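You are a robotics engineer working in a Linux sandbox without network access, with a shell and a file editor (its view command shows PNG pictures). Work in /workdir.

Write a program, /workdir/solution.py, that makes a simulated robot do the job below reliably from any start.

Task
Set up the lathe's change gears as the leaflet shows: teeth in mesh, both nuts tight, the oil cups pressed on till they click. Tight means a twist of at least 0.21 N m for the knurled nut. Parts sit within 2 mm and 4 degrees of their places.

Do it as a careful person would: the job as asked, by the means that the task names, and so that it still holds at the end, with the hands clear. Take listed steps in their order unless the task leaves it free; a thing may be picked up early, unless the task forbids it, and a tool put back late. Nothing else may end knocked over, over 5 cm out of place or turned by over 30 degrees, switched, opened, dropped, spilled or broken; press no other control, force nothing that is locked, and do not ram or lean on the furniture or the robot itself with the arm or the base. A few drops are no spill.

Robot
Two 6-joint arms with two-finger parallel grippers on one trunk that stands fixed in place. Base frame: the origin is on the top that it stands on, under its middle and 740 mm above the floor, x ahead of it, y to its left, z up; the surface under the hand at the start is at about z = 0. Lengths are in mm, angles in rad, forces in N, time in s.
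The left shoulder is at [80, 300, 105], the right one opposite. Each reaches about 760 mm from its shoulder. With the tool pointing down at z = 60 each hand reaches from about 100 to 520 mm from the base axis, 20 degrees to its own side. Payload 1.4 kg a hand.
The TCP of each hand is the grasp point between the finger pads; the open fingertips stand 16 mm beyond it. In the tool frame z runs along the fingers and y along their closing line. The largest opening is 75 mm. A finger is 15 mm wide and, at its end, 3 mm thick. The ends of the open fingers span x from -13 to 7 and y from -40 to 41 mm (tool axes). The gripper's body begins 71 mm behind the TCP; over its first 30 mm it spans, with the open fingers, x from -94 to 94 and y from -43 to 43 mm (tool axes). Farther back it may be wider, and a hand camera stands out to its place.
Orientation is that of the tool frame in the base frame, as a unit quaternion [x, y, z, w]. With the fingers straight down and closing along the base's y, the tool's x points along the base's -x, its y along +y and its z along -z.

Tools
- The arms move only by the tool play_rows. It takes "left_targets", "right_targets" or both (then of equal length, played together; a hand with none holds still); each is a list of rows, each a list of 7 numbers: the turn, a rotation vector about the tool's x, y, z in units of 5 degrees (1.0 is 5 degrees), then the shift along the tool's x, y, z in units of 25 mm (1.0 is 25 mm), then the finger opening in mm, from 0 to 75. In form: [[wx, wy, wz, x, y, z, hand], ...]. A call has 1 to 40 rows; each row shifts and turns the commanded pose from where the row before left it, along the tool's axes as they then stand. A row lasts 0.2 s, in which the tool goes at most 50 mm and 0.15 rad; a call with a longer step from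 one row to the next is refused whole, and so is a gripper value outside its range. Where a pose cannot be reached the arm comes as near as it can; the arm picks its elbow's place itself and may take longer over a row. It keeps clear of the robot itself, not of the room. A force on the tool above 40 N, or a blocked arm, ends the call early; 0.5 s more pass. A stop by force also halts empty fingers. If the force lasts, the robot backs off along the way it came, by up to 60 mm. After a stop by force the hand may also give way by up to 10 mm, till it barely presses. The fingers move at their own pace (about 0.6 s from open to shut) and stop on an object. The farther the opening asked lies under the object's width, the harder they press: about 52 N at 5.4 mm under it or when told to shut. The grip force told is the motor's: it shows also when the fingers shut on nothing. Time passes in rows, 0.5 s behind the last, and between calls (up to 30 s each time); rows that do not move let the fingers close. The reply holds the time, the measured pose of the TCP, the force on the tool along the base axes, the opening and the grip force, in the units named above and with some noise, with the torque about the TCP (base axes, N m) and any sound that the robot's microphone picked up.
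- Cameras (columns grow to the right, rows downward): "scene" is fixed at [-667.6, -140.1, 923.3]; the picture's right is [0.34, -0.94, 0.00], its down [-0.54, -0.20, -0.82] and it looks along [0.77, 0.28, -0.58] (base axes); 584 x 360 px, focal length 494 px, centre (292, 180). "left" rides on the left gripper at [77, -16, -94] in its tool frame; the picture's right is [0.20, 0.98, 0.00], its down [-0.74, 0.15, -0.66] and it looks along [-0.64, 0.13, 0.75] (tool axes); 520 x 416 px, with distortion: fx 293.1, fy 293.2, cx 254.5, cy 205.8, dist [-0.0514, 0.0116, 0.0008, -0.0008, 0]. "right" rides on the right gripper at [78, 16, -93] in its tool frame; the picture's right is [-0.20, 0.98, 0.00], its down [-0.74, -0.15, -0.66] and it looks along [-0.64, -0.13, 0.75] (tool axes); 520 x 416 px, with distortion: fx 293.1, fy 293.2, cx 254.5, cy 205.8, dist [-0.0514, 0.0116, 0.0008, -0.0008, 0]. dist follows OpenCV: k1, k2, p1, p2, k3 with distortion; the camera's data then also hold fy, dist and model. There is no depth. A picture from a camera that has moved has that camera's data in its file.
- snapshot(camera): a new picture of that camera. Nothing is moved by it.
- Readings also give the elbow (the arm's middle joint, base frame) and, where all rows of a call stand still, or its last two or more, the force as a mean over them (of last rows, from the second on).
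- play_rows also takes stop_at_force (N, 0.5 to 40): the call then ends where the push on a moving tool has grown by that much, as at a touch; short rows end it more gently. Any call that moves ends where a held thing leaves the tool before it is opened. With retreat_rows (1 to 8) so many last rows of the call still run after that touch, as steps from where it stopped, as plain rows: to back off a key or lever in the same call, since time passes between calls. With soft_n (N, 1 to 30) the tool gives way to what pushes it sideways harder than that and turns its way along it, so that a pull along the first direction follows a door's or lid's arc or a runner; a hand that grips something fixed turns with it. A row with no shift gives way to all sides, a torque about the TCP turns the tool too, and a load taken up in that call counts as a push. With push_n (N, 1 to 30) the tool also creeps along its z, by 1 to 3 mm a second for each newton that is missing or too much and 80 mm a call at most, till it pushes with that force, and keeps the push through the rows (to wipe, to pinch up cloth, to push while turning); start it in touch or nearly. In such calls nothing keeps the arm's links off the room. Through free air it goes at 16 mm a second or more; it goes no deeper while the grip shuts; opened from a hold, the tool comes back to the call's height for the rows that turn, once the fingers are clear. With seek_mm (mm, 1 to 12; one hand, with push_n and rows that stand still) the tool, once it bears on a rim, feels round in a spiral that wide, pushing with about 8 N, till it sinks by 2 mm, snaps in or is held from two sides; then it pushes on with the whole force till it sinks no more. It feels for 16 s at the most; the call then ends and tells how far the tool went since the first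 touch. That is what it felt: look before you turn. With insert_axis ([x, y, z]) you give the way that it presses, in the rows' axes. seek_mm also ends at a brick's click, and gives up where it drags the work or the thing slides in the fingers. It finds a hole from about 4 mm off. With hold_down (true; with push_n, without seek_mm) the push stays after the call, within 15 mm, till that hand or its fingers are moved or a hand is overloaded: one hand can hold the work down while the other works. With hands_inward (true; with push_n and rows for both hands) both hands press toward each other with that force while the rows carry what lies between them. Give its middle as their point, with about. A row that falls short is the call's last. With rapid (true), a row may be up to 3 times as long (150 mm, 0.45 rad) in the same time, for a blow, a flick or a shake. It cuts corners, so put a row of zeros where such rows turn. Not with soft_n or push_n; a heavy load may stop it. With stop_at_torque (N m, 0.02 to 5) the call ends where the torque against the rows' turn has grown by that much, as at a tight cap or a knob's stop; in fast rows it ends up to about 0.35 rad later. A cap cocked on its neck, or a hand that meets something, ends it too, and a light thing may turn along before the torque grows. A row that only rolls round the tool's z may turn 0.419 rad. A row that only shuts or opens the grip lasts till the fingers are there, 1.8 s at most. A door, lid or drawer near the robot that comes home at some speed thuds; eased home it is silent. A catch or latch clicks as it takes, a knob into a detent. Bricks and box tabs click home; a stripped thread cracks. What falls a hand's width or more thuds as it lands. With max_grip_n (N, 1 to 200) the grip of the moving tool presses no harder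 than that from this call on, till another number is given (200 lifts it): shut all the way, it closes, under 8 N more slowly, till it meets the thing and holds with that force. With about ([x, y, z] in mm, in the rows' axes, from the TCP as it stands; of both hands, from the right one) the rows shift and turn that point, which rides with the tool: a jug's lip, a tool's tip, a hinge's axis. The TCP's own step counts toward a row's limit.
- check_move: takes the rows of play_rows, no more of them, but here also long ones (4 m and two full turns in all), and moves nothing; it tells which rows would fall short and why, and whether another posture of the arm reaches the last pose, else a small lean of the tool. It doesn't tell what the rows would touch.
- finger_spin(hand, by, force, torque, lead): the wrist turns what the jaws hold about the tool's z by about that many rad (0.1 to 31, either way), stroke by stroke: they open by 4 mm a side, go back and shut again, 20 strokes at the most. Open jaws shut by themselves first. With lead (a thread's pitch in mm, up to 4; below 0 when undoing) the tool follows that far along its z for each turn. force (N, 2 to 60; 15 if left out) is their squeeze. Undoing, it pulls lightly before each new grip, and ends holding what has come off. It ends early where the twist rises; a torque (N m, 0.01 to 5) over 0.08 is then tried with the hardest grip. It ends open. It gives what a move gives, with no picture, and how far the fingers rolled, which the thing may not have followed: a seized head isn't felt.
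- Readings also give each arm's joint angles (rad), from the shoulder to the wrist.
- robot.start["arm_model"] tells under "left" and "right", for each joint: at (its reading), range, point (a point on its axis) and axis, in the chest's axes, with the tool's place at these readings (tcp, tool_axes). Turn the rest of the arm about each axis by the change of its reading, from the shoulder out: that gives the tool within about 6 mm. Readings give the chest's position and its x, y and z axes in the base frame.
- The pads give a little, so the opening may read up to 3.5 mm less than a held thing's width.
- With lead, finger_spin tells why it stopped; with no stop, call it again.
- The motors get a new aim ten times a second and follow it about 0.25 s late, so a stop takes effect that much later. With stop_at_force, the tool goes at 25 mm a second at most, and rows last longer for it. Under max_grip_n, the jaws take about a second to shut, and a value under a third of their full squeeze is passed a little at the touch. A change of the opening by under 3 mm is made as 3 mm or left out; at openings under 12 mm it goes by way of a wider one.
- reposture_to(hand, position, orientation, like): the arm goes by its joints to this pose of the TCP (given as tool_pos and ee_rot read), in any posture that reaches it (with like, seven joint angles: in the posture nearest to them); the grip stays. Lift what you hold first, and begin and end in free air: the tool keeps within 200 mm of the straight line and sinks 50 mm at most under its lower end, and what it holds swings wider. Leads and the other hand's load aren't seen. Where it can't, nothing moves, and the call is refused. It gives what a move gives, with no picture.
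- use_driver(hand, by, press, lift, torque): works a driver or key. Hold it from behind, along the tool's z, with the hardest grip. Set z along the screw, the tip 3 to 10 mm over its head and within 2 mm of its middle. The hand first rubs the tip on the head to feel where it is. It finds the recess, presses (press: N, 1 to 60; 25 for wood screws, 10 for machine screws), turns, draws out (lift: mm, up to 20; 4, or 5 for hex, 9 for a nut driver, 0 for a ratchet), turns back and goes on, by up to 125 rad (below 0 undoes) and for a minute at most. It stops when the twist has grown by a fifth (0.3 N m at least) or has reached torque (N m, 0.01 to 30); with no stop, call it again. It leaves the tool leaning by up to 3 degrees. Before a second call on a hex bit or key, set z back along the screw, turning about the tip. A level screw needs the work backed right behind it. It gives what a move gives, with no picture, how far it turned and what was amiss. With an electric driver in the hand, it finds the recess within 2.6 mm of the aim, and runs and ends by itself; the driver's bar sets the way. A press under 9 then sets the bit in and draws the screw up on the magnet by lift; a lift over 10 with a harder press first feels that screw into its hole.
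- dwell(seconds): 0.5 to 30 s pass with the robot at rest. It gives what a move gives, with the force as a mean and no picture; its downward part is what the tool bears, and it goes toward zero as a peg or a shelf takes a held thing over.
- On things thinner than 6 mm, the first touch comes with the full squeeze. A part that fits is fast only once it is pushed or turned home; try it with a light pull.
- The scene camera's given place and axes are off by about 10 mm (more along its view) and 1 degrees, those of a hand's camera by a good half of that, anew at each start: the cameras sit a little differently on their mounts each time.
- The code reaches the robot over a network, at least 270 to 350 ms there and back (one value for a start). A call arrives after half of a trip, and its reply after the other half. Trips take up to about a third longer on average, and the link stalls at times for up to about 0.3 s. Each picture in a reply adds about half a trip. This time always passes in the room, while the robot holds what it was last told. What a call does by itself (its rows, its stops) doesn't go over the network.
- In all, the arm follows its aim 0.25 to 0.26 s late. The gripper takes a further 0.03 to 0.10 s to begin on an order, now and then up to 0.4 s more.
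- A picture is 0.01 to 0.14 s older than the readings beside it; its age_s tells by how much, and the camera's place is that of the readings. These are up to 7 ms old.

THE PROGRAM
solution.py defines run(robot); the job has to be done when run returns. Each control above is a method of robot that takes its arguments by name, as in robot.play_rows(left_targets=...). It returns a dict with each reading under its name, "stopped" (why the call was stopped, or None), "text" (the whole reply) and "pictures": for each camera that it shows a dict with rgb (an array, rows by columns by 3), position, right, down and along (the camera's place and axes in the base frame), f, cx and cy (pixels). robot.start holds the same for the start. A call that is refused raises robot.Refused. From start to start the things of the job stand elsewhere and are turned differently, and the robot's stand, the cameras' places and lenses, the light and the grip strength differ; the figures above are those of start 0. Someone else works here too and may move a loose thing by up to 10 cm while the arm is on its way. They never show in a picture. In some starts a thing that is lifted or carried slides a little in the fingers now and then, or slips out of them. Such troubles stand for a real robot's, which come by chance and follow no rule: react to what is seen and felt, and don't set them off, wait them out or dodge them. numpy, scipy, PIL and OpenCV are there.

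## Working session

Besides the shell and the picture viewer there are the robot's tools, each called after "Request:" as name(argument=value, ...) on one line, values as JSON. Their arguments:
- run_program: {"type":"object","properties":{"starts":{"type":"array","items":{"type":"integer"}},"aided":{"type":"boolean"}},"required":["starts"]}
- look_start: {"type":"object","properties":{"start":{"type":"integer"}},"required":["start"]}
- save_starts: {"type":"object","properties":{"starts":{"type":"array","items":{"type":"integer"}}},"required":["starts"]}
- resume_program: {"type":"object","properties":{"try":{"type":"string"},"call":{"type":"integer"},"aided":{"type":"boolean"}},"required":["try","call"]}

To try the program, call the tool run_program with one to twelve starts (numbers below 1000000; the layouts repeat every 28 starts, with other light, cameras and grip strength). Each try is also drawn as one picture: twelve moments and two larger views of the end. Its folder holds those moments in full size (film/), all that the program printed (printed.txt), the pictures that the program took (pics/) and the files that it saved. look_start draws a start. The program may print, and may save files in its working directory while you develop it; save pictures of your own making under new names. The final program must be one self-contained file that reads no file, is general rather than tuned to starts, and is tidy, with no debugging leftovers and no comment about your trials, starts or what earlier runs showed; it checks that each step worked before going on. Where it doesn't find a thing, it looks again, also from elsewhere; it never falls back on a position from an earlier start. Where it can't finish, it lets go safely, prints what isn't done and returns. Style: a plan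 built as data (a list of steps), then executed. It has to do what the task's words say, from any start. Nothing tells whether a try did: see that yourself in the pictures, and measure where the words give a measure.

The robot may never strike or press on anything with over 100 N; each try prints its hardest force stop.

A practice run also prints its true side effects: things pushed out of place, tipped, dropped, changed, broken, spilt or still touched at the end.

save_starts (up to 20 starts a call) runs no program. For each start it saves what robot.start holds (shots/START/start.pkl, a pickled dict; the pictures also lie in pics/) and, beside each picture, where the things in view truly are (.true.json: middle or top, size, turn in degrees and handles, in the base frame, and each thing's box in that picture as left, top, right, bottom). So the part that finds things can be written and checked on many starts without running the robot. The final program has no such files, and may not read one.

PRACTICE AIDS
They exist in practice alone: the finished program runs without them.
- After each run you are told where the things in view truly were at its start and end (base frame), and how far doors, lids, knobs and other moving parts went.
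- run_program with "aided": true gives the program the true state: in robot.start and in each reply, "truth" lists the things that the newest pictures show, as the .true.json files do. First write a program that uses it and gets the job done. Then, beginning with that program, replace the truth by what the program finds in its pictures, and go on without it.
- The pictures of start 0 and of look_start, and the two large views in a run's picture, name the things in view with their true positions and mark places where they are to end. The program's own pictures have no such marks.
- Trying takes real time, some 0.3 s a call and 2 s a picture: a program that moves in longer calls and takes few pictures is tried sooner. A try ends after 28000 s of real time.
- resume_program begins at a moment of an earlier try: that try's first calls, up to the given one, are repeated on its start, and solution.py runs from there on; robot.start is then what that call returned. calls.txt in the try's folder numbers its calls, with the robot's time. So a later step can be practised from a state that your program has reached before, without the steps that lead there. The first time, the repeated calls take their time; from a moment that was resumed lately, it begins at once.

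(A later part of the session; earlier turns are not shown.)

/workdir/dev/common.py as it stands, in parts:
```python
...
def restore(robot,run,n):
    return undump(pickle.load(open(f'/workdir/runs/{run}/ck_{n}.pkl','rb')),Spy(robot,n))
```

Request:
resume_program(try="runs/010_start1", call=47, aided=true)

```text
start 1: the program ran to its end; ended at 180 s after 55 calls; force stops 0; side effects: cg pinion is still touched; picture: runs/011_start1/film.png
truly, at the start (base frame, mm): gear plate middle [373.0, 145.0, 53.0], turned -136.0 degrees; flanged bushing middle [698.0, 240.0, 26.0], turned 18.0 degrees; flanged bushing middle [488.0, 394.0, 26.0], turned 90.0 degrees; flanged bushing middle [332.0, 235.0, 26.0], turned -139.0 degrees; small steel gear middle [380.0, 431.0, 12.0], turned -176.0 degrees; large iron gear middle [218.0, 14.0, 14.0], turned -133.0 degrees; small brass gear middle [524.0, 455.0, 12.0], turned -97.0 degrees; large fiber gear middle [576.0, 257.0, 12.0], turned 66.0 degrees; spacer middle [160.0, -152.0, 12.0], turned -51.0 degrees; spacer middle [268.0, -72.0, 12.0], turned 105.0 degrees; tie bar middle [479.0, 115.0, 19.0], turned -135.0 degrees; knurled nut middle [268.0, 287.0, 7.0], turned -116.0 degrees; knurled nut middle [116.0, 201.0, 7.0], turned 177.0 degrees; oil cup middle [433.0, 311.0, 9.0], turned 85.0 degrees; oil cup middle [280.0, 176.0, 9.0], turned -20.0 degrees; oil cup middle [185.0, 191.0, 9.0], turned -174.0 degrees
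truly, at the end (base frame, mm): gear plate middle [373.0, 145.0, 53.0], turned -136.0 degrees; flanged bushing middle [333.0, 106.0, 44.0], turned -8.0 degrees; flanged bushing middle [378.0, 150.0, 44.0], turned 52.0 degrees; flanged bushing middle [424.0, 194.0, 44.0], turned -140.0 degrees; small steel gear middle [423.0, 194.0, 74.0], turned 142.0 degrees; large iron gear middle [218.0, 14.0, 14.0], turned -133.0 degrees; small brass gear middle [524.0, 455.0, 12.0], turned -97.0 degrees; large fiber gear middle [584.0, 256.0, 12.0], turned 66.0 degrees; spacer middle [160.0, -152.0, 12.0], turned -51.0 degrees; spacer middle [268.0, -72.0, 12.0], turned 105.0 degrees; tie bar middle [479.0, 115.0, 19.0], turned -135.0 degrees; thick washer middle [391.0, 26.0, 17.0], turned -135.0 degrees; thick washer middle [350.0, -11.0, 17.0], turned -127.0 degrees; knurled nut middle [268.0, 287.0, 7.0], turned -116.0 degrees; knurled nut middle [116.0, 201.0, 7.0], turned 177.0 degrees; oil cup middle [433.0, 311.0, 9.0], turned 85.0 degrees
 'left_torque', 'left_finger_gap', 'left_grasp_force', 'left_joint angles', 'left_elbow', 'right_tool_pos', 'right_ee_rot', 'right_wrist_force', 'right_torque', 'right_finger_gap', 'right_grasp_force', 'right_joint angles', 'right_elbow', 'chest position', 'chest axes', 'taken', 'truth', 'pictures', 'arm_model']
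== checkpoint before bushingC 47
see bushing True 0.86 [-0.6 -1.1  0. ] tilt 0.79
settle 1.39
gripped    n=54 t=88.6 gap 0.0 F [ 6.6  0.4 -0.7] lag [ 0.1 -5.4 12.1] None
relocated [759.0, 241.0, 26.0] 0
see bushing False 0.19 [0. 0. 0.] tilt 1.03
relocated [759.0, 241.0, 26.0] 0
see bushing True 0.6 [ 0.3  1.5 -0. ] tilt 1.03
settle 3.09
gripped    n=71 t=109.8 gap 16.8 F [-4.8 -0.5  5.3] lag [ -1.7  -0.4 -11.5] None
lifted     n=72 t=111.5 gap 16.8 F [-12.9   1.4  -0.6] lag [ 2.9 -2.  16. ] None
held True 0.6 52 [ 0.1 -1.5 -0. ] [0.9 0.1 1.8]
plate False 0.6 52
settle 2.29 at [ -0.8  -2.4 107.8] lean 0.6 yaw 123.8 F [-1.6  1.5 -0.9] lag [ 0.2 -1.4  3. ] None
== checkpoint over C 80
down 78 at [ 0.   1.1 76.5] lean 1.1 yaw 123.9 F [-0.3  0.5  2.5] lag [-1.7  1.7 -5.3] None
down 60 at [ 0.6  2.  56.4] lean 0.7 yaw 123.8 F [0.5 1.  1.7] lag [-1.9  2.9 -3. ] None
down 40 at [-0.4  1.8 42.1] lean 0.3 yaw 124.1 F [-6.6  3.8  7.8] lag [-1.8  2.6 -8.6] None
down 12.7 at [ 0.   2.4 18.1] lean 0.4 yaw 123.9 F [-12.3   7.4  13.4] lag [ -2.6   3.6 -11.7] None
   truth flanged bushing [333.0, 106.0, 44.0] -8.0 0 [18.0, 69.0]
   truth flanged bushing [378.0, 150.0, 44.0] 52.0 0 [18.0, 69.0]
   truth flanged bushing [423.0, 194.0, 44.0] -140.0 0 [18.0, 69.0]
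== checkpoint before steel gearA 87
see steel gear True 0.78 [-1.9 -0.2 -0. ] tilt 0.22
settle 0.64
gripped    n=92 t=146.7 gap 29.0 F [-0.6 -1.2  2.9] lag [-1.5 -1.5 -3.8] None
lifted     n=93 t=148.2 gap 29.0 F [ 0.3 -0.1 -3.7] lag [ 3.6  0.7 18.4] None
held True 0.63 52 [-0.1 -0.9  0. ] [-0.3 -0.1  0.8]
plate True 0.75 139
settle 1.03 at [ -0.8  -0.8 110.7] lean 0.5 yaw -78.5 F [-4.   0.6 -2.9] lag [-0.  -1.6 -2.7] None
== checkpoint over A 98
down 78 at [ 0.1 -1.5 76. ] lean 0.7 yaw -78.6 F [ 2.2 -1.4 -0.5] lag [ 0.7 -1.6 -5.4] None
down 60 at [ 0.3 -1.2 63.9] lean 0.2 yaw -78.6 F [ 3.9 -2.   6.2] lag [ 0.4 -1.4 -9.4] None
down 40 at [ 0.4 -0.9 62.1] lean 1.5 yaw -78.6 F [ 1.1 -0.8 14.5] lag [  0.5  -1.3 -29.4] None
   TEXT: the left tool went since the first touch: [0.1, -0.1, -0.4]
seek 179.9 at [ 2.1  0.6 61.7] lean 2.4 yaw -78.1 F [-2.4  1.9 10.1] lag [ -0.6   0.4 -11.2] None
== checkpoint stuck 102
```

```bash
cd /workdir && ls runs/011_start1 runs/011_start1/film
python - <<'E'
import cv2,numpy as np
a=cv2.imread('/workdir/runs/011_start1/film.png');print(a.shape)
b=cv2.imread('/workdir/runs/011_start1/seen.png');print(b.shape)
cv2.imwrite('/workdir/view/a.png',np.vstack([cv2.resize(a[600:],(1280,400)),cv2.resize(b,(1280,int(b.shape[0]*1280/b.shape[1])))]))
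E
```

```text
runs/011_start1:
calls.txt
ck_102.pkl
ck_47.pkl
ck_80.pkl
ck_87.pkl
ck_98.pkl
film
film.png
pics
printed.txt
seen.png
solution.py

runs/011_start1/film:
00_0s.png
01_14s.png
02_30s.png
03_41s.png
04_53s.png
05_73s.png
06_86s.png
07_102s.png
08_117s.png
09_131s.png
10_161s.png
11_180s.png
(1000, 1280, 3)
(800, 1600, 3)
```

View /workdir/view/a.png

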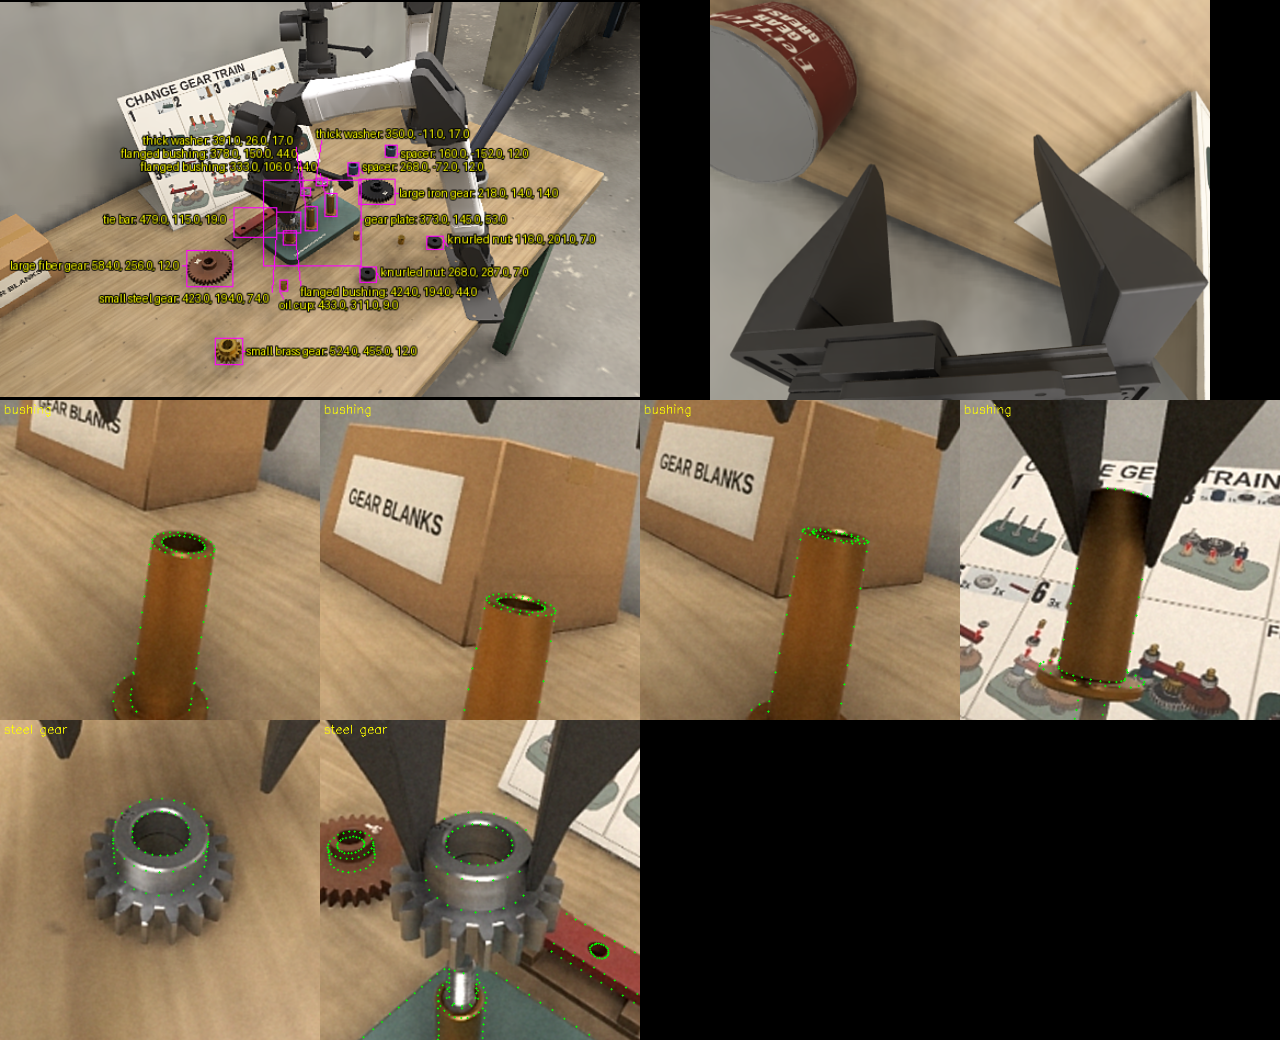

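```bash
cd /workdir && ls src dev exp runs && cat src/01_math.py src/02_kit.py
```

```text
dev:
common.py
probe.py
t1.py

exp:
G.pkl
base.py
calib1.py
fing.pkl
fing.py
geo.py
geo2.py
kin1.py
scenecams.pkl
servo_test.py
t_ekf.py
t_geo.py
t_leaf.py
t_mount.py
vis0.py

runs:
002_start1
004_start0
005_start0
005_start3
006_start0
006_start13
006_start3
007_start3
008_start3
009_start0
010_start1
011_start1

src:
01_math.py
02_kit.py
03_picture.py
04_belief.py
05_arm.py
06_bench.py
import itertools
from dataclasses import dataclass, field

import cv2
import numpy as np
from scipy.spatial.transform import Rotation

UP = np.array([0.0, 0.0, 1.0])


# ---------------------------------------------------------------- poses

def turn(vector):
    """The rotation matrix of a rotation vector."""
    return cv2.Rodrigues(np.asarray(vector, float))[0]


def turn_of(matrix):
    """The rotation vector of a rotation matrix."""
    return Rotation.from_matrix(matrix).as_rotvec()


def pose(position=(0, 0, 0), rotation=None):
    """A 4 x 4 pose."""
    result = np.eye(4)
    result[:3, 3] = position
    if rotation is not None:
        result[:3, :3] = rotation
    return result


def upright(x, y, z=0.0, yaw=0.0):
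    return pose((x, y, z), turn(UP * yaw))


def inverse(frame):
    return pose(-frame[:3, :3].T @ frame[:3, 3], frame[:3, :3].T)


def apply(frame, points):
    return np.asarray(points, float) @ frame[:3, :3].T + frame[:3, 3]


def twisted(frame, twist):
    """The pose after a turn and a shift (six numbers) in its own axes."""
    return frame @ pose(twist[3:], turn(twist[:3]))


def twist_between(first, second):
    step = inverse(first) @ second
    return np.r_[turn_of(step[:3, :3]), step[:3, 3]]


def shifted(frame, shift):
    return pose(shift) @ frame


def skew(vector):
    return np.cross(np.eye(3), vector)


def adjoint(frame):
    """Takes a twist in the frame's own axes to the axes that the frame is given in."""
    rotation = frame[:3, :3]
    return np.block([[rotation, np.zeros((3, 3))], [skew(frame[:3, 3]) @ rotation, rotation]])


def unit(vectors):
    return vectors / np.maximum(np.linalg.norm(vectors, axis=-1, keepdims=True), 1e-9)


def wrap(angle, period=2 * np.pi):
    return (angle + period / 2) % period - period / 2


def yaw_of(frame):
    return np.arctan2(frame[1, 0], frame[0, 0])


def lean_of(frame):
    """The angle between the frame's z and the vertical, in degrees."""
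    return np.degrees(np.arccos(np.clip(frame[2, 2], -1, 1)))


def hand_axes(heading, tilt):
    """Tool axes with a level closing line, the fingers leaning by tilt toward heading (rad)."""
    return turn(UP * heading) @ turn([0, -tilt, 0]) @ np.diag([-1.0, 1.0, -1.0])


# ---------------------------------------------------------------- kinematics

class Chain:
    """The six moving joints of one arm, from the robot's own arm model."""

    MOVING = [0, 1, 3, 4, 5, 6]
    SQUARE = np.array([0, 0, np.pi / 2, np.pi / 2, np.pi / 2, 0])

    def __init__(self, model, chest):
        self.home = np.array(model["at"])[self.MOVING]
        self.limits = np.array(model["range"])[self.MOVING]
        self.points = np.array(model["point"])[self.MOVING] + chest
        self.axes = unit(np.array(model["axis"])[self.MOVING])
        self.tool = pose(np.array(model["tcp"]) + chest,
                         Rotation.from_matrix(np.array(model["tool_axes"]).T).as_matrix())
        tool, points, axes = self.links(self.SQUARE)
        self.base = points[0]
        self.signs = np.sign([axes[0, 2], axes[4, 0], axes[5, 2]])
        wrist = np.array([points[5, 0], self.base[1], points[4, 2]])
        self.wrist_in_tool = apply(inverse(tool), wrist)
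        self.square_axes = tool[:3, :3]
        self.shoulder, self.upper, self.fore, self.neck = (
            complex(v[0], v[2]) for v in
            (points[1] - self.base, points[2] - points[1], points[3] - points[2], wrist - points[3]))

    def links(self, q):
        """The tool's pose, and a point and the direction of each joint's axis."""
        frame, points, axes = np.eye(4), [], []
        for point, axis, angle in zip(self.points, self.axes, q - self.home):
            points.append(apply(frame, point))
            axes.append(frame[:3, :3] @ axis)
            rotation = turn(axis * angle)
            frame = frame @ pose(point - rotation @ point, rotation)
        return frame @ self.tool, np.array(points), np.array(axes)

    def forward(self, q):
        return self.links(q)[0]

    def joints(self, tool):
        """The joint angles of a tool pose, limits aside; None if the arm is too short."""
        wrist = apply(tool, self.wrist_in_tool) - self.base
        swing = np.arctan2(wrist[1], wrist[0])
        r = turn(-UP * swing) @ tool[:3, :3] @ self.square_axes.T
        pitch = np.arctan2(r[0, 2], r[2, 2])
        side, roll = -np.arcsin(np.clip(r[1, 2], -1, 1)), np.arctan2(r[1, 0], r[1, 1])
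        reach = complex(np.hypot(*wrist[:2]), wrist[2]) - self.neck * np.exp(-1j * pitch) - self.shoulder
        a, b = abs(self.upper), abs(self.fore)
        bend = (abs(reach) ** 2 - a * a - b * b) / (2 * a * b)
        if abs(bend) > 1:
            return None
        elbow = np.arccos(bend) + np.angle(self.fore / self.upper)
        lift = np.angle((self.upper + self.fore * np.exp(-1j * elbow)) / reach)
        return self.SQUARE + [self.signs[0] * swing, lift, elbow, pitch - lift - elbow,
                              self.signs[1] * side, self.signs[2] * roll]

    def margin(self, q):
        """How far the joints are from their limits and the elbow from straight (rad)."""
        if q is None:
            return -1.0
        straight = self.SQUARE[2] + np.angle(self.fore / self.upper)
        return min((q - self.limits[:, 0]).min(), (self.limits[:, 1] - q).min(), (q[2] - straight) / 3)


# ---------------------------------------------------------------- the things

@dataclass(frozen=True)
class Kind:
    """The shape of one sort of thing, standing on z = 0 (mm)."""
    name: str
    colour: str
    rounds: tuple = ()      # upright cylinders: x, radius, bottom, top, bore radius
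    slab: tuple = ()        # bottom, top, then for each end: x, half width, corner radius
    teeth: int = 0          # cut into the first of the rounds
    grip: tuple = ()        # width between the pads, lowest height for the fingertips
    mass: float = 0.02      # kg

    @property
    def height(self):
        return max([top for _, _, _, top, _ in self.rounds] + list(self.slab[1:2]))

    @property
    def radius(self):
        return float(np.hypot(*self.slab[3][:2])) if self.slab else self.rounds[0][1]

    @property
    def middle(self):
        return UP * (self.slab[1] if self.slab else self.height / 2)


MODULE = 2.5
STUDS = {"A": -70.6, "B": -7.6, "C": 55.4}


def gear(name, colour, teeth, mass):
    rounds = (0, (teeth + 2) * MODULE / 2 - 0.2, 1, 12.5, 0), (0, 14.9, 12.5, 23.7, 9)
    return Kind(name, colour, rounds, teeth=teeth, grip=(30, 14.5), mass=mass)


def stud(x, neck, top):
    return (x, 15.5, 16.5, 18.7, 0), (x, 5.9, 18.7, 71, 0), (x, 4.9, 71, neck, 0), (x, 3.45, neck, top, 0)


PLATE = Kind("gear plate", "teal", stud(STUDS["A"], 89.6, 105.7) + stud(STUDS["B"], 81.4, 91.5)
             + stud(STUDS["C"], 89.6, 105.7), slab=(1.7, 16.5, (-112.6, 50.5, 20.3), (112.2, 56.8, 30.5)))
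BUSHING = Kind("bushing", "bronze", ((0, 13.8, 1, 3.4, 0), (0, 8.8, 3.4, 50.8, 6.1)), grip=(17.6, 26), mass=0.06)
STEEL = gear("steel gear", "steel", 18, 0.18)
IRON = gear("iron gear", "black", 32, 0.5)
BRASS = gear("brass gear", "brass", 16, 0.16)
FIBER = gear("fiber gear", "fiber", 34, 0.11)
SPACER = Kind("spacer", "blue", ((0, 13.8, 1, 23.7, 9),), grip=(27.5, 8))
BAR = Kind("tie bar", "red", tuple((x, 5, 8, 8, 5) for x in (-63, 0, 63)),
           slab=(0.8, 8, (-80, 12, 0.1), (80, 12, 0.1)), grip=(24, 0), mass=0.2)
WASHER = Kind("washer", "steel", ((0, 12.9, 1, 3.9, 5.2),), grip=(25.6, -2))
NUT = Kind("knurled nut", "black", ((0, 15.7, 1, 14.1, 5.1),), grip=(31.2, 3), mass=0.06)
CUP = Kind("oil cup", "brass", ((0, 6.8, 1, 17.7, 0),), grip=(14, 5))


def ring(x, radius, z, angles):
    """Points of a level circle, with its direction at each."""
    cos, sin = np.cos(angles), np.sin(angles)
    return np.c_[x + radius * cos, radius * sin, z + 0 * cos], np.c_[-sin, cos, 0 * cos]


def stroke(start, end, count):
    """Points of a straight edge, with its direction at each."""
    start, end = np.asarray(start, float), np.asarray(end, float)
    along = (np.arange(count)[:, None] + 0.5) / count
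    return start + (end - start) * along, np.tile(unit(end - start), (count, 1))


def slab_corners(slab, z):
    corners, (back, front) = [], slab[2:]
    for quarter, ((x, width, radius), side) in enumerate(((front, 1), (back, 1), (back, -1), (front, -1))):
        angles = (quarter + np.linspace(0.05, 0.95, 7 if radius > 1 else 1)) * np.pi / 2
        corners.append(ring(x - np.sign(x) * radius, radius, z, angles)[0] + [0, side * (width - radius), 0])
    return np.vstack(corners)


def tooth_edges(kind):
    """The flanks and tips of the teeth round the upper face; a tooth points along x."""
    _, tip, _, face, _ = kind.rounds[0]
    middles = np.arange(kind.teeth) * 2 * np.pi / kind.teeth
    edges = [ring(0, tip, face, middles)]
    for side in (1, -1):
        points, across = ring(0, tip - MODULE, face, middles + side * 0.47 * np.pi / kind.teeth)
        edges.append((points, unit(points * [1, 1, 0]) * 0.94 - side * across * 0.34))
    return edges


def outline(kind, eye, teeth):
    """Points and directions of the edges that may show from an eye given in the thing's own frame."""
    edges = tooth_edges(kind) if teeth and kind.teeth else []
    for x, radius, bottom, top, bore in kind.rounds[bool(kind.teeth):]:
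        facing = np.arctan2(eye[1], eye[0] - x)
        angles = facing + np.linspace(0, 2 * np.pi, 24 if radius > 6 or bore else 10, endpoint=False)
        end = top if eye[2] > (top + bottom) / 2 else bottom
        edges.append(ring(x, radius, end, angles))
        if 0 < bore < radius:
            edges.append(ring(x, bore, end, angles))
        if top - bottom > 3:
            edges.append(ring(x, radius, top + bottom - end, angles))
        if top - bottom > 5:
            half = np.arccos(min(0.99, radius / np.hypot(eye[0] - x, eye[1])))
            for foot in ring(x, radius, 0, facing + np.array([half, -half]))[0]:
                edges.append(stroke(foot + UP * bottom, foot + UP * top, int(min(3 + (top - bottom) / 4, 10))))
    for z in kind.slab[:2]:
        corners = slab_corners(kind.slab, z)
        for start, end in zip(corners, np.roll(corners, -1, axis=0)):
            length = np.linalg.norm(end - start)
            if length > 1:
                edges.append(stroke(start, end, int(np.clip(length / 5, 1, 26))))
    return np.vstack([e[0] for e in edges]), np.vstack([e[1] for e in edges])


def solids(kind):
    """Clouds of points whose hulls make up the thing."""
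    angles = np.linspace(0, 2 * np.pi, 16, endpoint=False)
    clouds = [np.vstack([slab_corners(kind.slab, z) for z in kind.slab[:2]])] if kind.slab else []
    for number, (x, radius, bottom, top, _) in enumerate(() if kind.slab else kind.rounds):
        radius -= 1.5 * bool(kind.teeth and not number)
        clouds.append(np.vstack([ring(x, radius, z, angles)[0] for z in (bottom, top)]))
    return clouds


def crossing(starts, ways, low, high):
    """The stretch of each ray (0 at its start, 1 at its end) that lies between two levels."""
    ways = np.where(np.abs(ways) < 1e-6, 1e-6, ways)
    first, second = (low - starts) / ways, (high - starts) / ways
    return np.maximum(np.minimum(first, second), 0), np.minimum(np.maximum(first, second), 1)


def hides(kind, frame, points, eye, slack):
    """Which points the thing hides from the eye, when grown by slack."""
    starts, eye = apply(inverse(frame), points), apply(inverse(frame), eye)
    ways, hidden = eye - starts, np.zeros(len(points), bool)
    for number, (x, radius, bottom, top, _) in enumerate(kind.rounds):
        radius -= 2.25 * MODULE * bool(kind.teeth and not number and slack < 0)
        enter, leave = crossing(starts[:, 2], ways[:, 2], bottom - min(slack, 0), top + slack)
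        flat, level = starts[:, :2] - [x, 0], ways[:, :2]
        nearest = np.clip(-(flat * level).sum(1) / ((level ** 2).sum(1) + 1e-9), enter, leave)
        hidden |= (leave > enter) & (top > bottom) & (
            np.linalg.norm(flat + nearest[:, None] * level, axis=1) < radius + slack)
    if kind.slab:
        enter, leave = crossing(starts[:, 2], ways[:, 2], kind.slab[0] - min(slack, 0), kind.slab[1] + slack)
        corners = slab_corners(kind.slab, 0)
        outward = unit(np.cross(np.roll(corners, -1, axis=0) - corners, UP))
        enters, leaves = crossing(starts @ outward.T, ways @ outward.T, -1e4, (corners * outward).sum(1) + slack)
        hidden |= np.minimum(leave, leaves.min(1)) > np.maximum(enter, enters.max(1))
    return hidden
```

```bash
cd /workdir && cat src/03_picture.py src/04_belief.py
```

```text
# ---------------------------------------------------------------- pictures

# Ranges of log(red / green), log(blue / green) and log brightness, each less that of the wooden top.
COLOURS = {
    "teal": ((-2, -0.27), (0.08, 0.4), (-1.6, 0.5)),
    "blue": ((-2, -0.18), (0.4, 2), (-2, 0.5)),
    "red": ((0.45, 3), (-0.1, 0.6), (-2, 0.5)),
    "fiber": ((0.14, 0.65), (-0.17, 0.35), (-2.2, 0.3)),
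    "bronze": ((0.14, 0.8), (-3, -0.2), (-2.2, 1)),
    "brass": ((-0.14, 0.24), (-3, -0.22), (-2, 1)),
    "steel": ((-0.3, -0.05), (0.13, 0.5), (-1.1, 1.5)),
    "black": ((-0.35, 0.02), (0.1, 0.6), (-4, -0.55)),
}


def tints(rgb):
    logs = np.log(cv2.GaussianBlur(rgb.astype(np.float32), (0, 0), 1.0) + 6)
    return np.dstack([logs[..., 0] - logs[..., 1], logs[..., 2] - logs[..., 1], logs.mean(2)])


def camera_of(data):
    """The pose that a picture reports for its camera."""
    axes = np.array([data["right"], data["down"], data["along"]]).T
    return pose(data["position"], Rotation.from_matrix(axes).as_matrix())


class Picture:
    """One picture, with the place of its camera and a mask of what is not hidden by the hand."""

    def __init__(self, data, camera):
        self.rgb, self.camera = np.asarray(data["rgb"]), camera
        self.focal = np.array([data["f"], data.get("fy", data["f"])])
        self.centre = np.array([data["cx"], data["cy"]])
        self.dist = np.array(data.get("dist", np.zeros(5)), float)
        self.clear = np.ones(self.rgb.shape[:2], bool)
        self.tints, self.wood, self.stains = tints(self.rgb), np.zeros(3), {}
        root = np.sqrt(self.rgb.astype(np.float32) + 4) * 22
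        self.sharp, self.soft = (cv2.GaussianBlur(root, (0, 0), blur) for blur in (0.6, 1.2))

    @property
    def eye(self):
        return self.camera[:3, 3]

    def depth(self, points):
        return (points - self.eye) @ self.camera[:3, 2]

    def project(self, points):
        local = (np.atleast_2d(points) - self.eye) @ self.camera[:3, :3]
        x, y = np.clip(local[:, :2] / np.maximum(local[:, 2:], 1), -2.5, 2.5).T
        k1, k2, p1, p2 = self.dist[:4]
        square = x * x + y * y
        scale = 1 + k1 * square + k2 * square ** 2
        return np.c_[x * scale + 2 * p1 * x * y + p2 * (square + 2 * x * x),
                     y * scale + 2 * p2 * x * y + p1 * (square + 2 * y * y)] * self.focal + self.centre

    def on_level(self, pixels, z):
        """Where the rays of these pixels meet a level plane; far off if they do not."""
        flat = (np.atleast_2d(pixels) - self.centre) / self.focal
        flat = cv2.undistortPoints(flat[None].astype(np.float64), np.eye(3), self.dist).reshape(-1, 2)
        rays = np.c_[flat, np.ones(len(flat))] @ self.camera[:3, :3].T
        return self.eye + rays * ((z - self.eye[2]) / np.minimum(rays[:, 2], -1e-3))[:, None]

    def frames(self, points):
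        pixels = self.project(points)
        inside = (pixels > 4) & (pixels < np.array(self.clear.shape[::-1]) - 5)
        return inside.all(1) & (self.depth(np.atleast_2d(points)) > 30)

    def shows(self, points):
        inside = self.frames(points)
        column, row = np.round(self.project(points)[inside]).astype(int).T
        inside[inside] = self.clear[row, column]
        return inside

    def cover(self, clouds, grow):
        """Masks the hulls of clouds of points."""
        mask = np.zeros(self.clear.shape, np.uint8)
        for cloud in clouds:
            if (self.depth(cloud) > 10).all():
                cv2.fillConvexPoly(mask, cv2.convexHull(np.round(self.project(cloud)).astype(np.int32)), 1)
        self.clear &= cv2.dilate(mask, np.ones((2 * grow + 1,) * 2, np.uint8)) == 0

    def stain(self, colour):
        """How well each pixel agrees with a colour, from 0 to 1."""
        if colour not in self.stains:
            agreement = np.ones(self.clear.shape, np.float32)
            for values, (low, high), soft in zip(np.moveaxis(self.tints - self.wood, 2, 0),
                                                 COLOURS[colour], (0.08, 0.1, 0.3)):
                agreement *= np.clip(np.minimum(values - low, high - values) / soft + 0.5, 0, 1)
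            self.stains[colour] = agreement
        return self.stains[colour]

    def edges(self, pixels, normals, reach, brighter=False):
        """The offset along each normal of the most likely edge, and whether there is one."""
        span = np.ceil(reach.max()) + 1
        steps = np.arange(-span, span + 0.1, 0.5)
        places = (pixels[:, None] + steps[None, :, None] * normals[:, None]).astype(np.float32)
        values = cv2.remap(self.sharp if span < 8 else self.soft, places[..., 0], places[..., 1],
                           cv2.INTER_LINEAR, borderMode=cv2.BORDER_REPLICATE)
        change = values[:, 2:] - values[:, :-2]
        slope = np.maximum(change.sum(2), 0) / np.sqrt(3) if brighter else np.linalg.norm(change, axis=2)
        peak = (slope[:, 1:-1] >= slope[:, 2:]) & (slope[:, 1:-1] > slope[:, :-2])
        merit = np.sqrt(slope[:, 1:-1]) * peak * np.exp(-(steps[2:-2] / reach[:, None]) ** 2)
        best, each = merit.argmax(1) + 1, np.arange(len(pixels))
        before, at, after = (slope[each, best + k] for k in (-1, 0, 1))
        offset = steps[best + 1] + np.clip(0.25 * (before - after) / np.minimum(before - 2 * at + after, -1e-6), -0.5, 0.5)
        return offset, (at > 6) & peak.any(1) & (np.abs(offset) < reach + 0.5)


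def match(picture, kind, frame, reach):
    """Slides a thing's silhouette over the pixels of its colour: the best score, and the frame there."""
    clouds = [apply(frame, cloud) for cloud in solids(kind)]
    if min(picture.depth(cloud).min() for cloud in clouds) < 20:
        return 0.0, frame
    hulls = [picture.project(cloud) for cloud in clouds]
    low, high = np.vstack(hulls).min(0), np.vstack(hulls).max(0)
    scale = min(1.0, 48 / (high - low).max())
    rim = int(np.clip(0.14 * (high - low).min() * scale, 2, 5))
    corner = np.floor(low - (rim + 1) / scale)
    size = np.ceil((high - corner) * scale).astype(int) + rim + 2
    inside = np.zeros(size[::-1], np.uint8)
    for hull in hulls:
        cv2.fillConvexPoly(inside, cv2.convexHull(np.round((hull - corner) * scale * 8).astype(np.int32)), 1, shift=3)
    around = cv2.dilate(inside, cv2.getStructuringElement(cv2.MORPH_ELLIPSE, (2 * rim + 1,) * 2)) - inside
    room = int(reach * scale * picture.focal[0] / picture.depth(frame[:3, 3])) + 2
    window = np.c_[np.eye(2) * scale, room - corner * scale]
    clear = cv2.warpAffine(picture.clear.astype(np.float32), window, tuple(size + 2 * room))
    stain = cv2.warpAffine(picture.stain(kind.colour), window, tuple(size + 2 * room)) * clear
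    inner, outer = (cv2.matchTemplate(stain, part, cv2.TM_CCORR)
                    / np.maximum(cv2.matchTemplate(clear, part, cv2.TM_CCORR), share * part.sum())
                    for part, share in ((inside.astype(np.float32), 0.7), (around.astype(np.float32), 0.3)))
    _, score, _, best = cv2.minMaxLoc(inner - outer)
    middle = apply(frame, kind.middle)
    pixel = picture.project(middle) + (np.array(best) - room) / scale
    return score, shifted(frame, picture.on_level(pixel, middle[2])[0] - middle)


def nudged(frame, twist):
    """The frame after a turn about its origin and a shift, both in the base's axes."""
    return pose(frame[:3, 3] + twist[3:], turn(twist[:3]) @ frame[:3, :3])


def nudge_between(first, second):
    return np.r_[turn_of(second[:3, :3] @ first[:3, :3].T), second[:3, 3] - first[:3, 3]]


@dataclass
class Fit:
    """Where a picture shows a thing, how surely, and what share of its edges were found."""
    frame: np.ndarray
    information: np.ndarray
    pull: np.ndarray
    quality: float
    count: int


def fit_edges(picture, edges_of, frame, spread, reaches, brighter=False):
    """Moves a frame, within its spread, until its edges lie on those of the picture."""
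    start, stiffness = frame, np.linalg.inv(spread)
    for reach in reaches:
        points, directions = edges_of(frame)
        if len(points) < 6:
            return Fit(start, np.zeros((6, 6)), np.zeros(6), 0.0, 0)
        pixels = picture.project(points)
        along = unit(picture.project(points + 0.1 * directions) - pixels)
        normals = np.c_[along[:, 1], -along[:, 0]]
        slopes = np.column_stack([((picture.project(points + 0.1 * axis) - pixels) * normals).sum(1) * 10
                                  for axis in np.eye(3)])
        slopes = np.c_[np.cross(points - frame[:3, 3], slopes), slopes]
        offsets, found = picture.edges(pixels, normals, np.full(len(points), float(reach)), brighter)
        step, drift = np.zeros(6), nudge_between(start, frame)
        for width in (reach / 2, reach / 3, reach / 4):
            weights = found / (1 + ((offsets - slopes @ step) / width) ** 2) / (0.7 + reach / 5) ** 2
            information = slopes.T @ (weights[:, None] * slopes)
            step = np.linalg.solve(information + stiffness, slopes.T @ (weights * offsets) - stiffness @ drift)
        frame = nudged(frame, step)
    left = offsets - slopes @ step
    return Fit(frame, information, slopes.T @ (weights * left), np.mean(found & (np.abs(left) < 0.7)), len(points))


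def fit_thing(picture, kind, frame, spread, reaches, others=(), teeth=False, shows=None):
    """Fits a thing's outline, less what it, the hand and the others (kind, frame) hide."""
    def edges_of(frame):
        points, directions = outline(kind, apply(inverse(frame), picture.eye), teeth)
        points, directions = apply(frame, points), directions @ frame[:3, :3].T
        shown = (shows or picture.shows)(points) & ~hides(kind, frame, points, picture.eye, -0.1)
        for other, place in others:
            shown[shown] = ~hides(other, place, points[shown], picture.eye, 1.0)
        return points[shown], directions[shown]
    return fit_edges(picture, edges_of, frame, spread, reaches)


def spread_of(lean, yaw, level, height):
    return np.diag(np.array([lean, lean, yaw, level, level, height]) ** 2)


# ---------------------------------------------------------------- the hand in its own camera

FINGER = np.array([(8.2, 2.3, 15.8), (9.1, 6.7, -12.9), (10, 20.7, -48.8), (10, 24, -75), (-46, 0, -75),
                   (-46.3, 1.4, -35.6), (-5.9, -0.3, 14.1), (6.5, 0, 16.2)])
FINGER_EDGES = ((0, 1, 10), (1, 2, 12), (7, 0, 2), (5, 6, 16), (6, 7, 4))


def finger_corners(gap, side):
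    return (FINGER + [0, gap / 2, 0]) * [1, side, 1]


def find_mount(picture, gap):
    """The camera's pose in the frame of the fingers, from a picture whose camera is given in that frame."""
    def edges_of(frame):
        edges = []
        for side, (first, last, count) in itertools.product((1, -1), FINGER_EDGES):
            start, end = finger_corners(gap, side)[[first, last][::side]]
            edges.append(stroke(0.88 * start + 0.12 * end, 0.12 * start + 0.88 * end, count))
        return apply(frame, np.vstack([e[0] for e in edges])), np.vstack([e[1] for e in edges]) @ frame[:3, :3].T
    lever = np.block([[np.eye(3), np.zeros((3, 3))], [skew(picture.eye), np.eye(3)]])
    spread = lever @ spread_of(0.02, 0.02, 12, 12) @ lever.T
    starts = [np.zeros(3)] + [picture.camera[:3, axis] * 8 * way for axis in (0, 1) for way in (1, -1)]
    best = max((fit_edges(picture, edges_of, pose(start), spread, (30, 20, 12, 8, 5, 3, 2, 2), brighter=True)
                for start in starts), key=lambda fit: fit.quality)
    return inverse(best.frame) @ picture.camera, best.quality


def mask_hand(picture, tool, gap):
    corners = [apply(tool, finger_corners(gap, side)) for side in (1, -1)]
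    picture.cover([finger[part] for finger in corners for part in ([0, 1, 5, 6, 7], [1, 2, 3, 4, 5])], grow=3)
    picture.clear[picture.clear.shape[0] * 5 // 6:] = False


def before_fingers(points, eye, gap):
    """Which points (tool frame) lie in front of the fingers or in sight between them."""
    share = np.maximum((11 - points[:, 0]) / (eye[0] - points[:, 0]), 0)
    passing = points[:, 1] + share * (eye[1] - points[:, 1])
    return (points[:, 0] > 11) | (np.maximum(np.abs(points[:, 1]), np.abs(passing)) < gap / 2 - 0.5)


# ---------------------------------------------------------------- what is believed

class Belief:
    """One Kalman filter over the errors of both arms and the places of all things."""

    def __init__(self):
        self.mean, self.spread = np.zeros(0), np.zeros((0, 0))

    def add(self, sigmas):
        slot = slice(len(self.mean), len(self.mean) + len(sigmas))
        self.mean, self.spread = np.pad(self.mean, (0, len(sigmas))), np.pad(self.spread, (0, len(sigmas)))
        self.forget(slot, sigmas)
        return slot

    def forget(self, slot, sigmas):
        self.mean[slot] = self.spread[slot] = self.spread[:, slot] = 0
        self.spread[slot, slot] = np.diag(np.square(sigmas))

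    def learn(self, slopes, noise, information, pull):
        shared = self.spread @ slopes.T
        gain = shared @ np.linalg.inv(np.eye(len(pull)) + information @ (slopes @ shared + noise))
        self.mean += gain @ pull
        self.spread -= gain @ information @ shared.T
        self.spread = (self.spread + self.spread.T) / 2


class Thing:
    """A thing on the table, in a hand or on the plate."""

    RESTING = (0.003, 0.003, 0.2, 20, 20, 0.3)

    def __init__(self, belief, kind, frame):
        self.belief, self.kind, self.anchor = belief, kind, frame
        self.slot = belief.add(self.RESTING)

    @property
    def frame(self):
        return nudged(self.anchor, self.belief.mean[self.slot])

    def put(self, frame, sigmas=RESTING):
        self.anchor = frame
        self.belief.forget(self.slot, sigmas)
```

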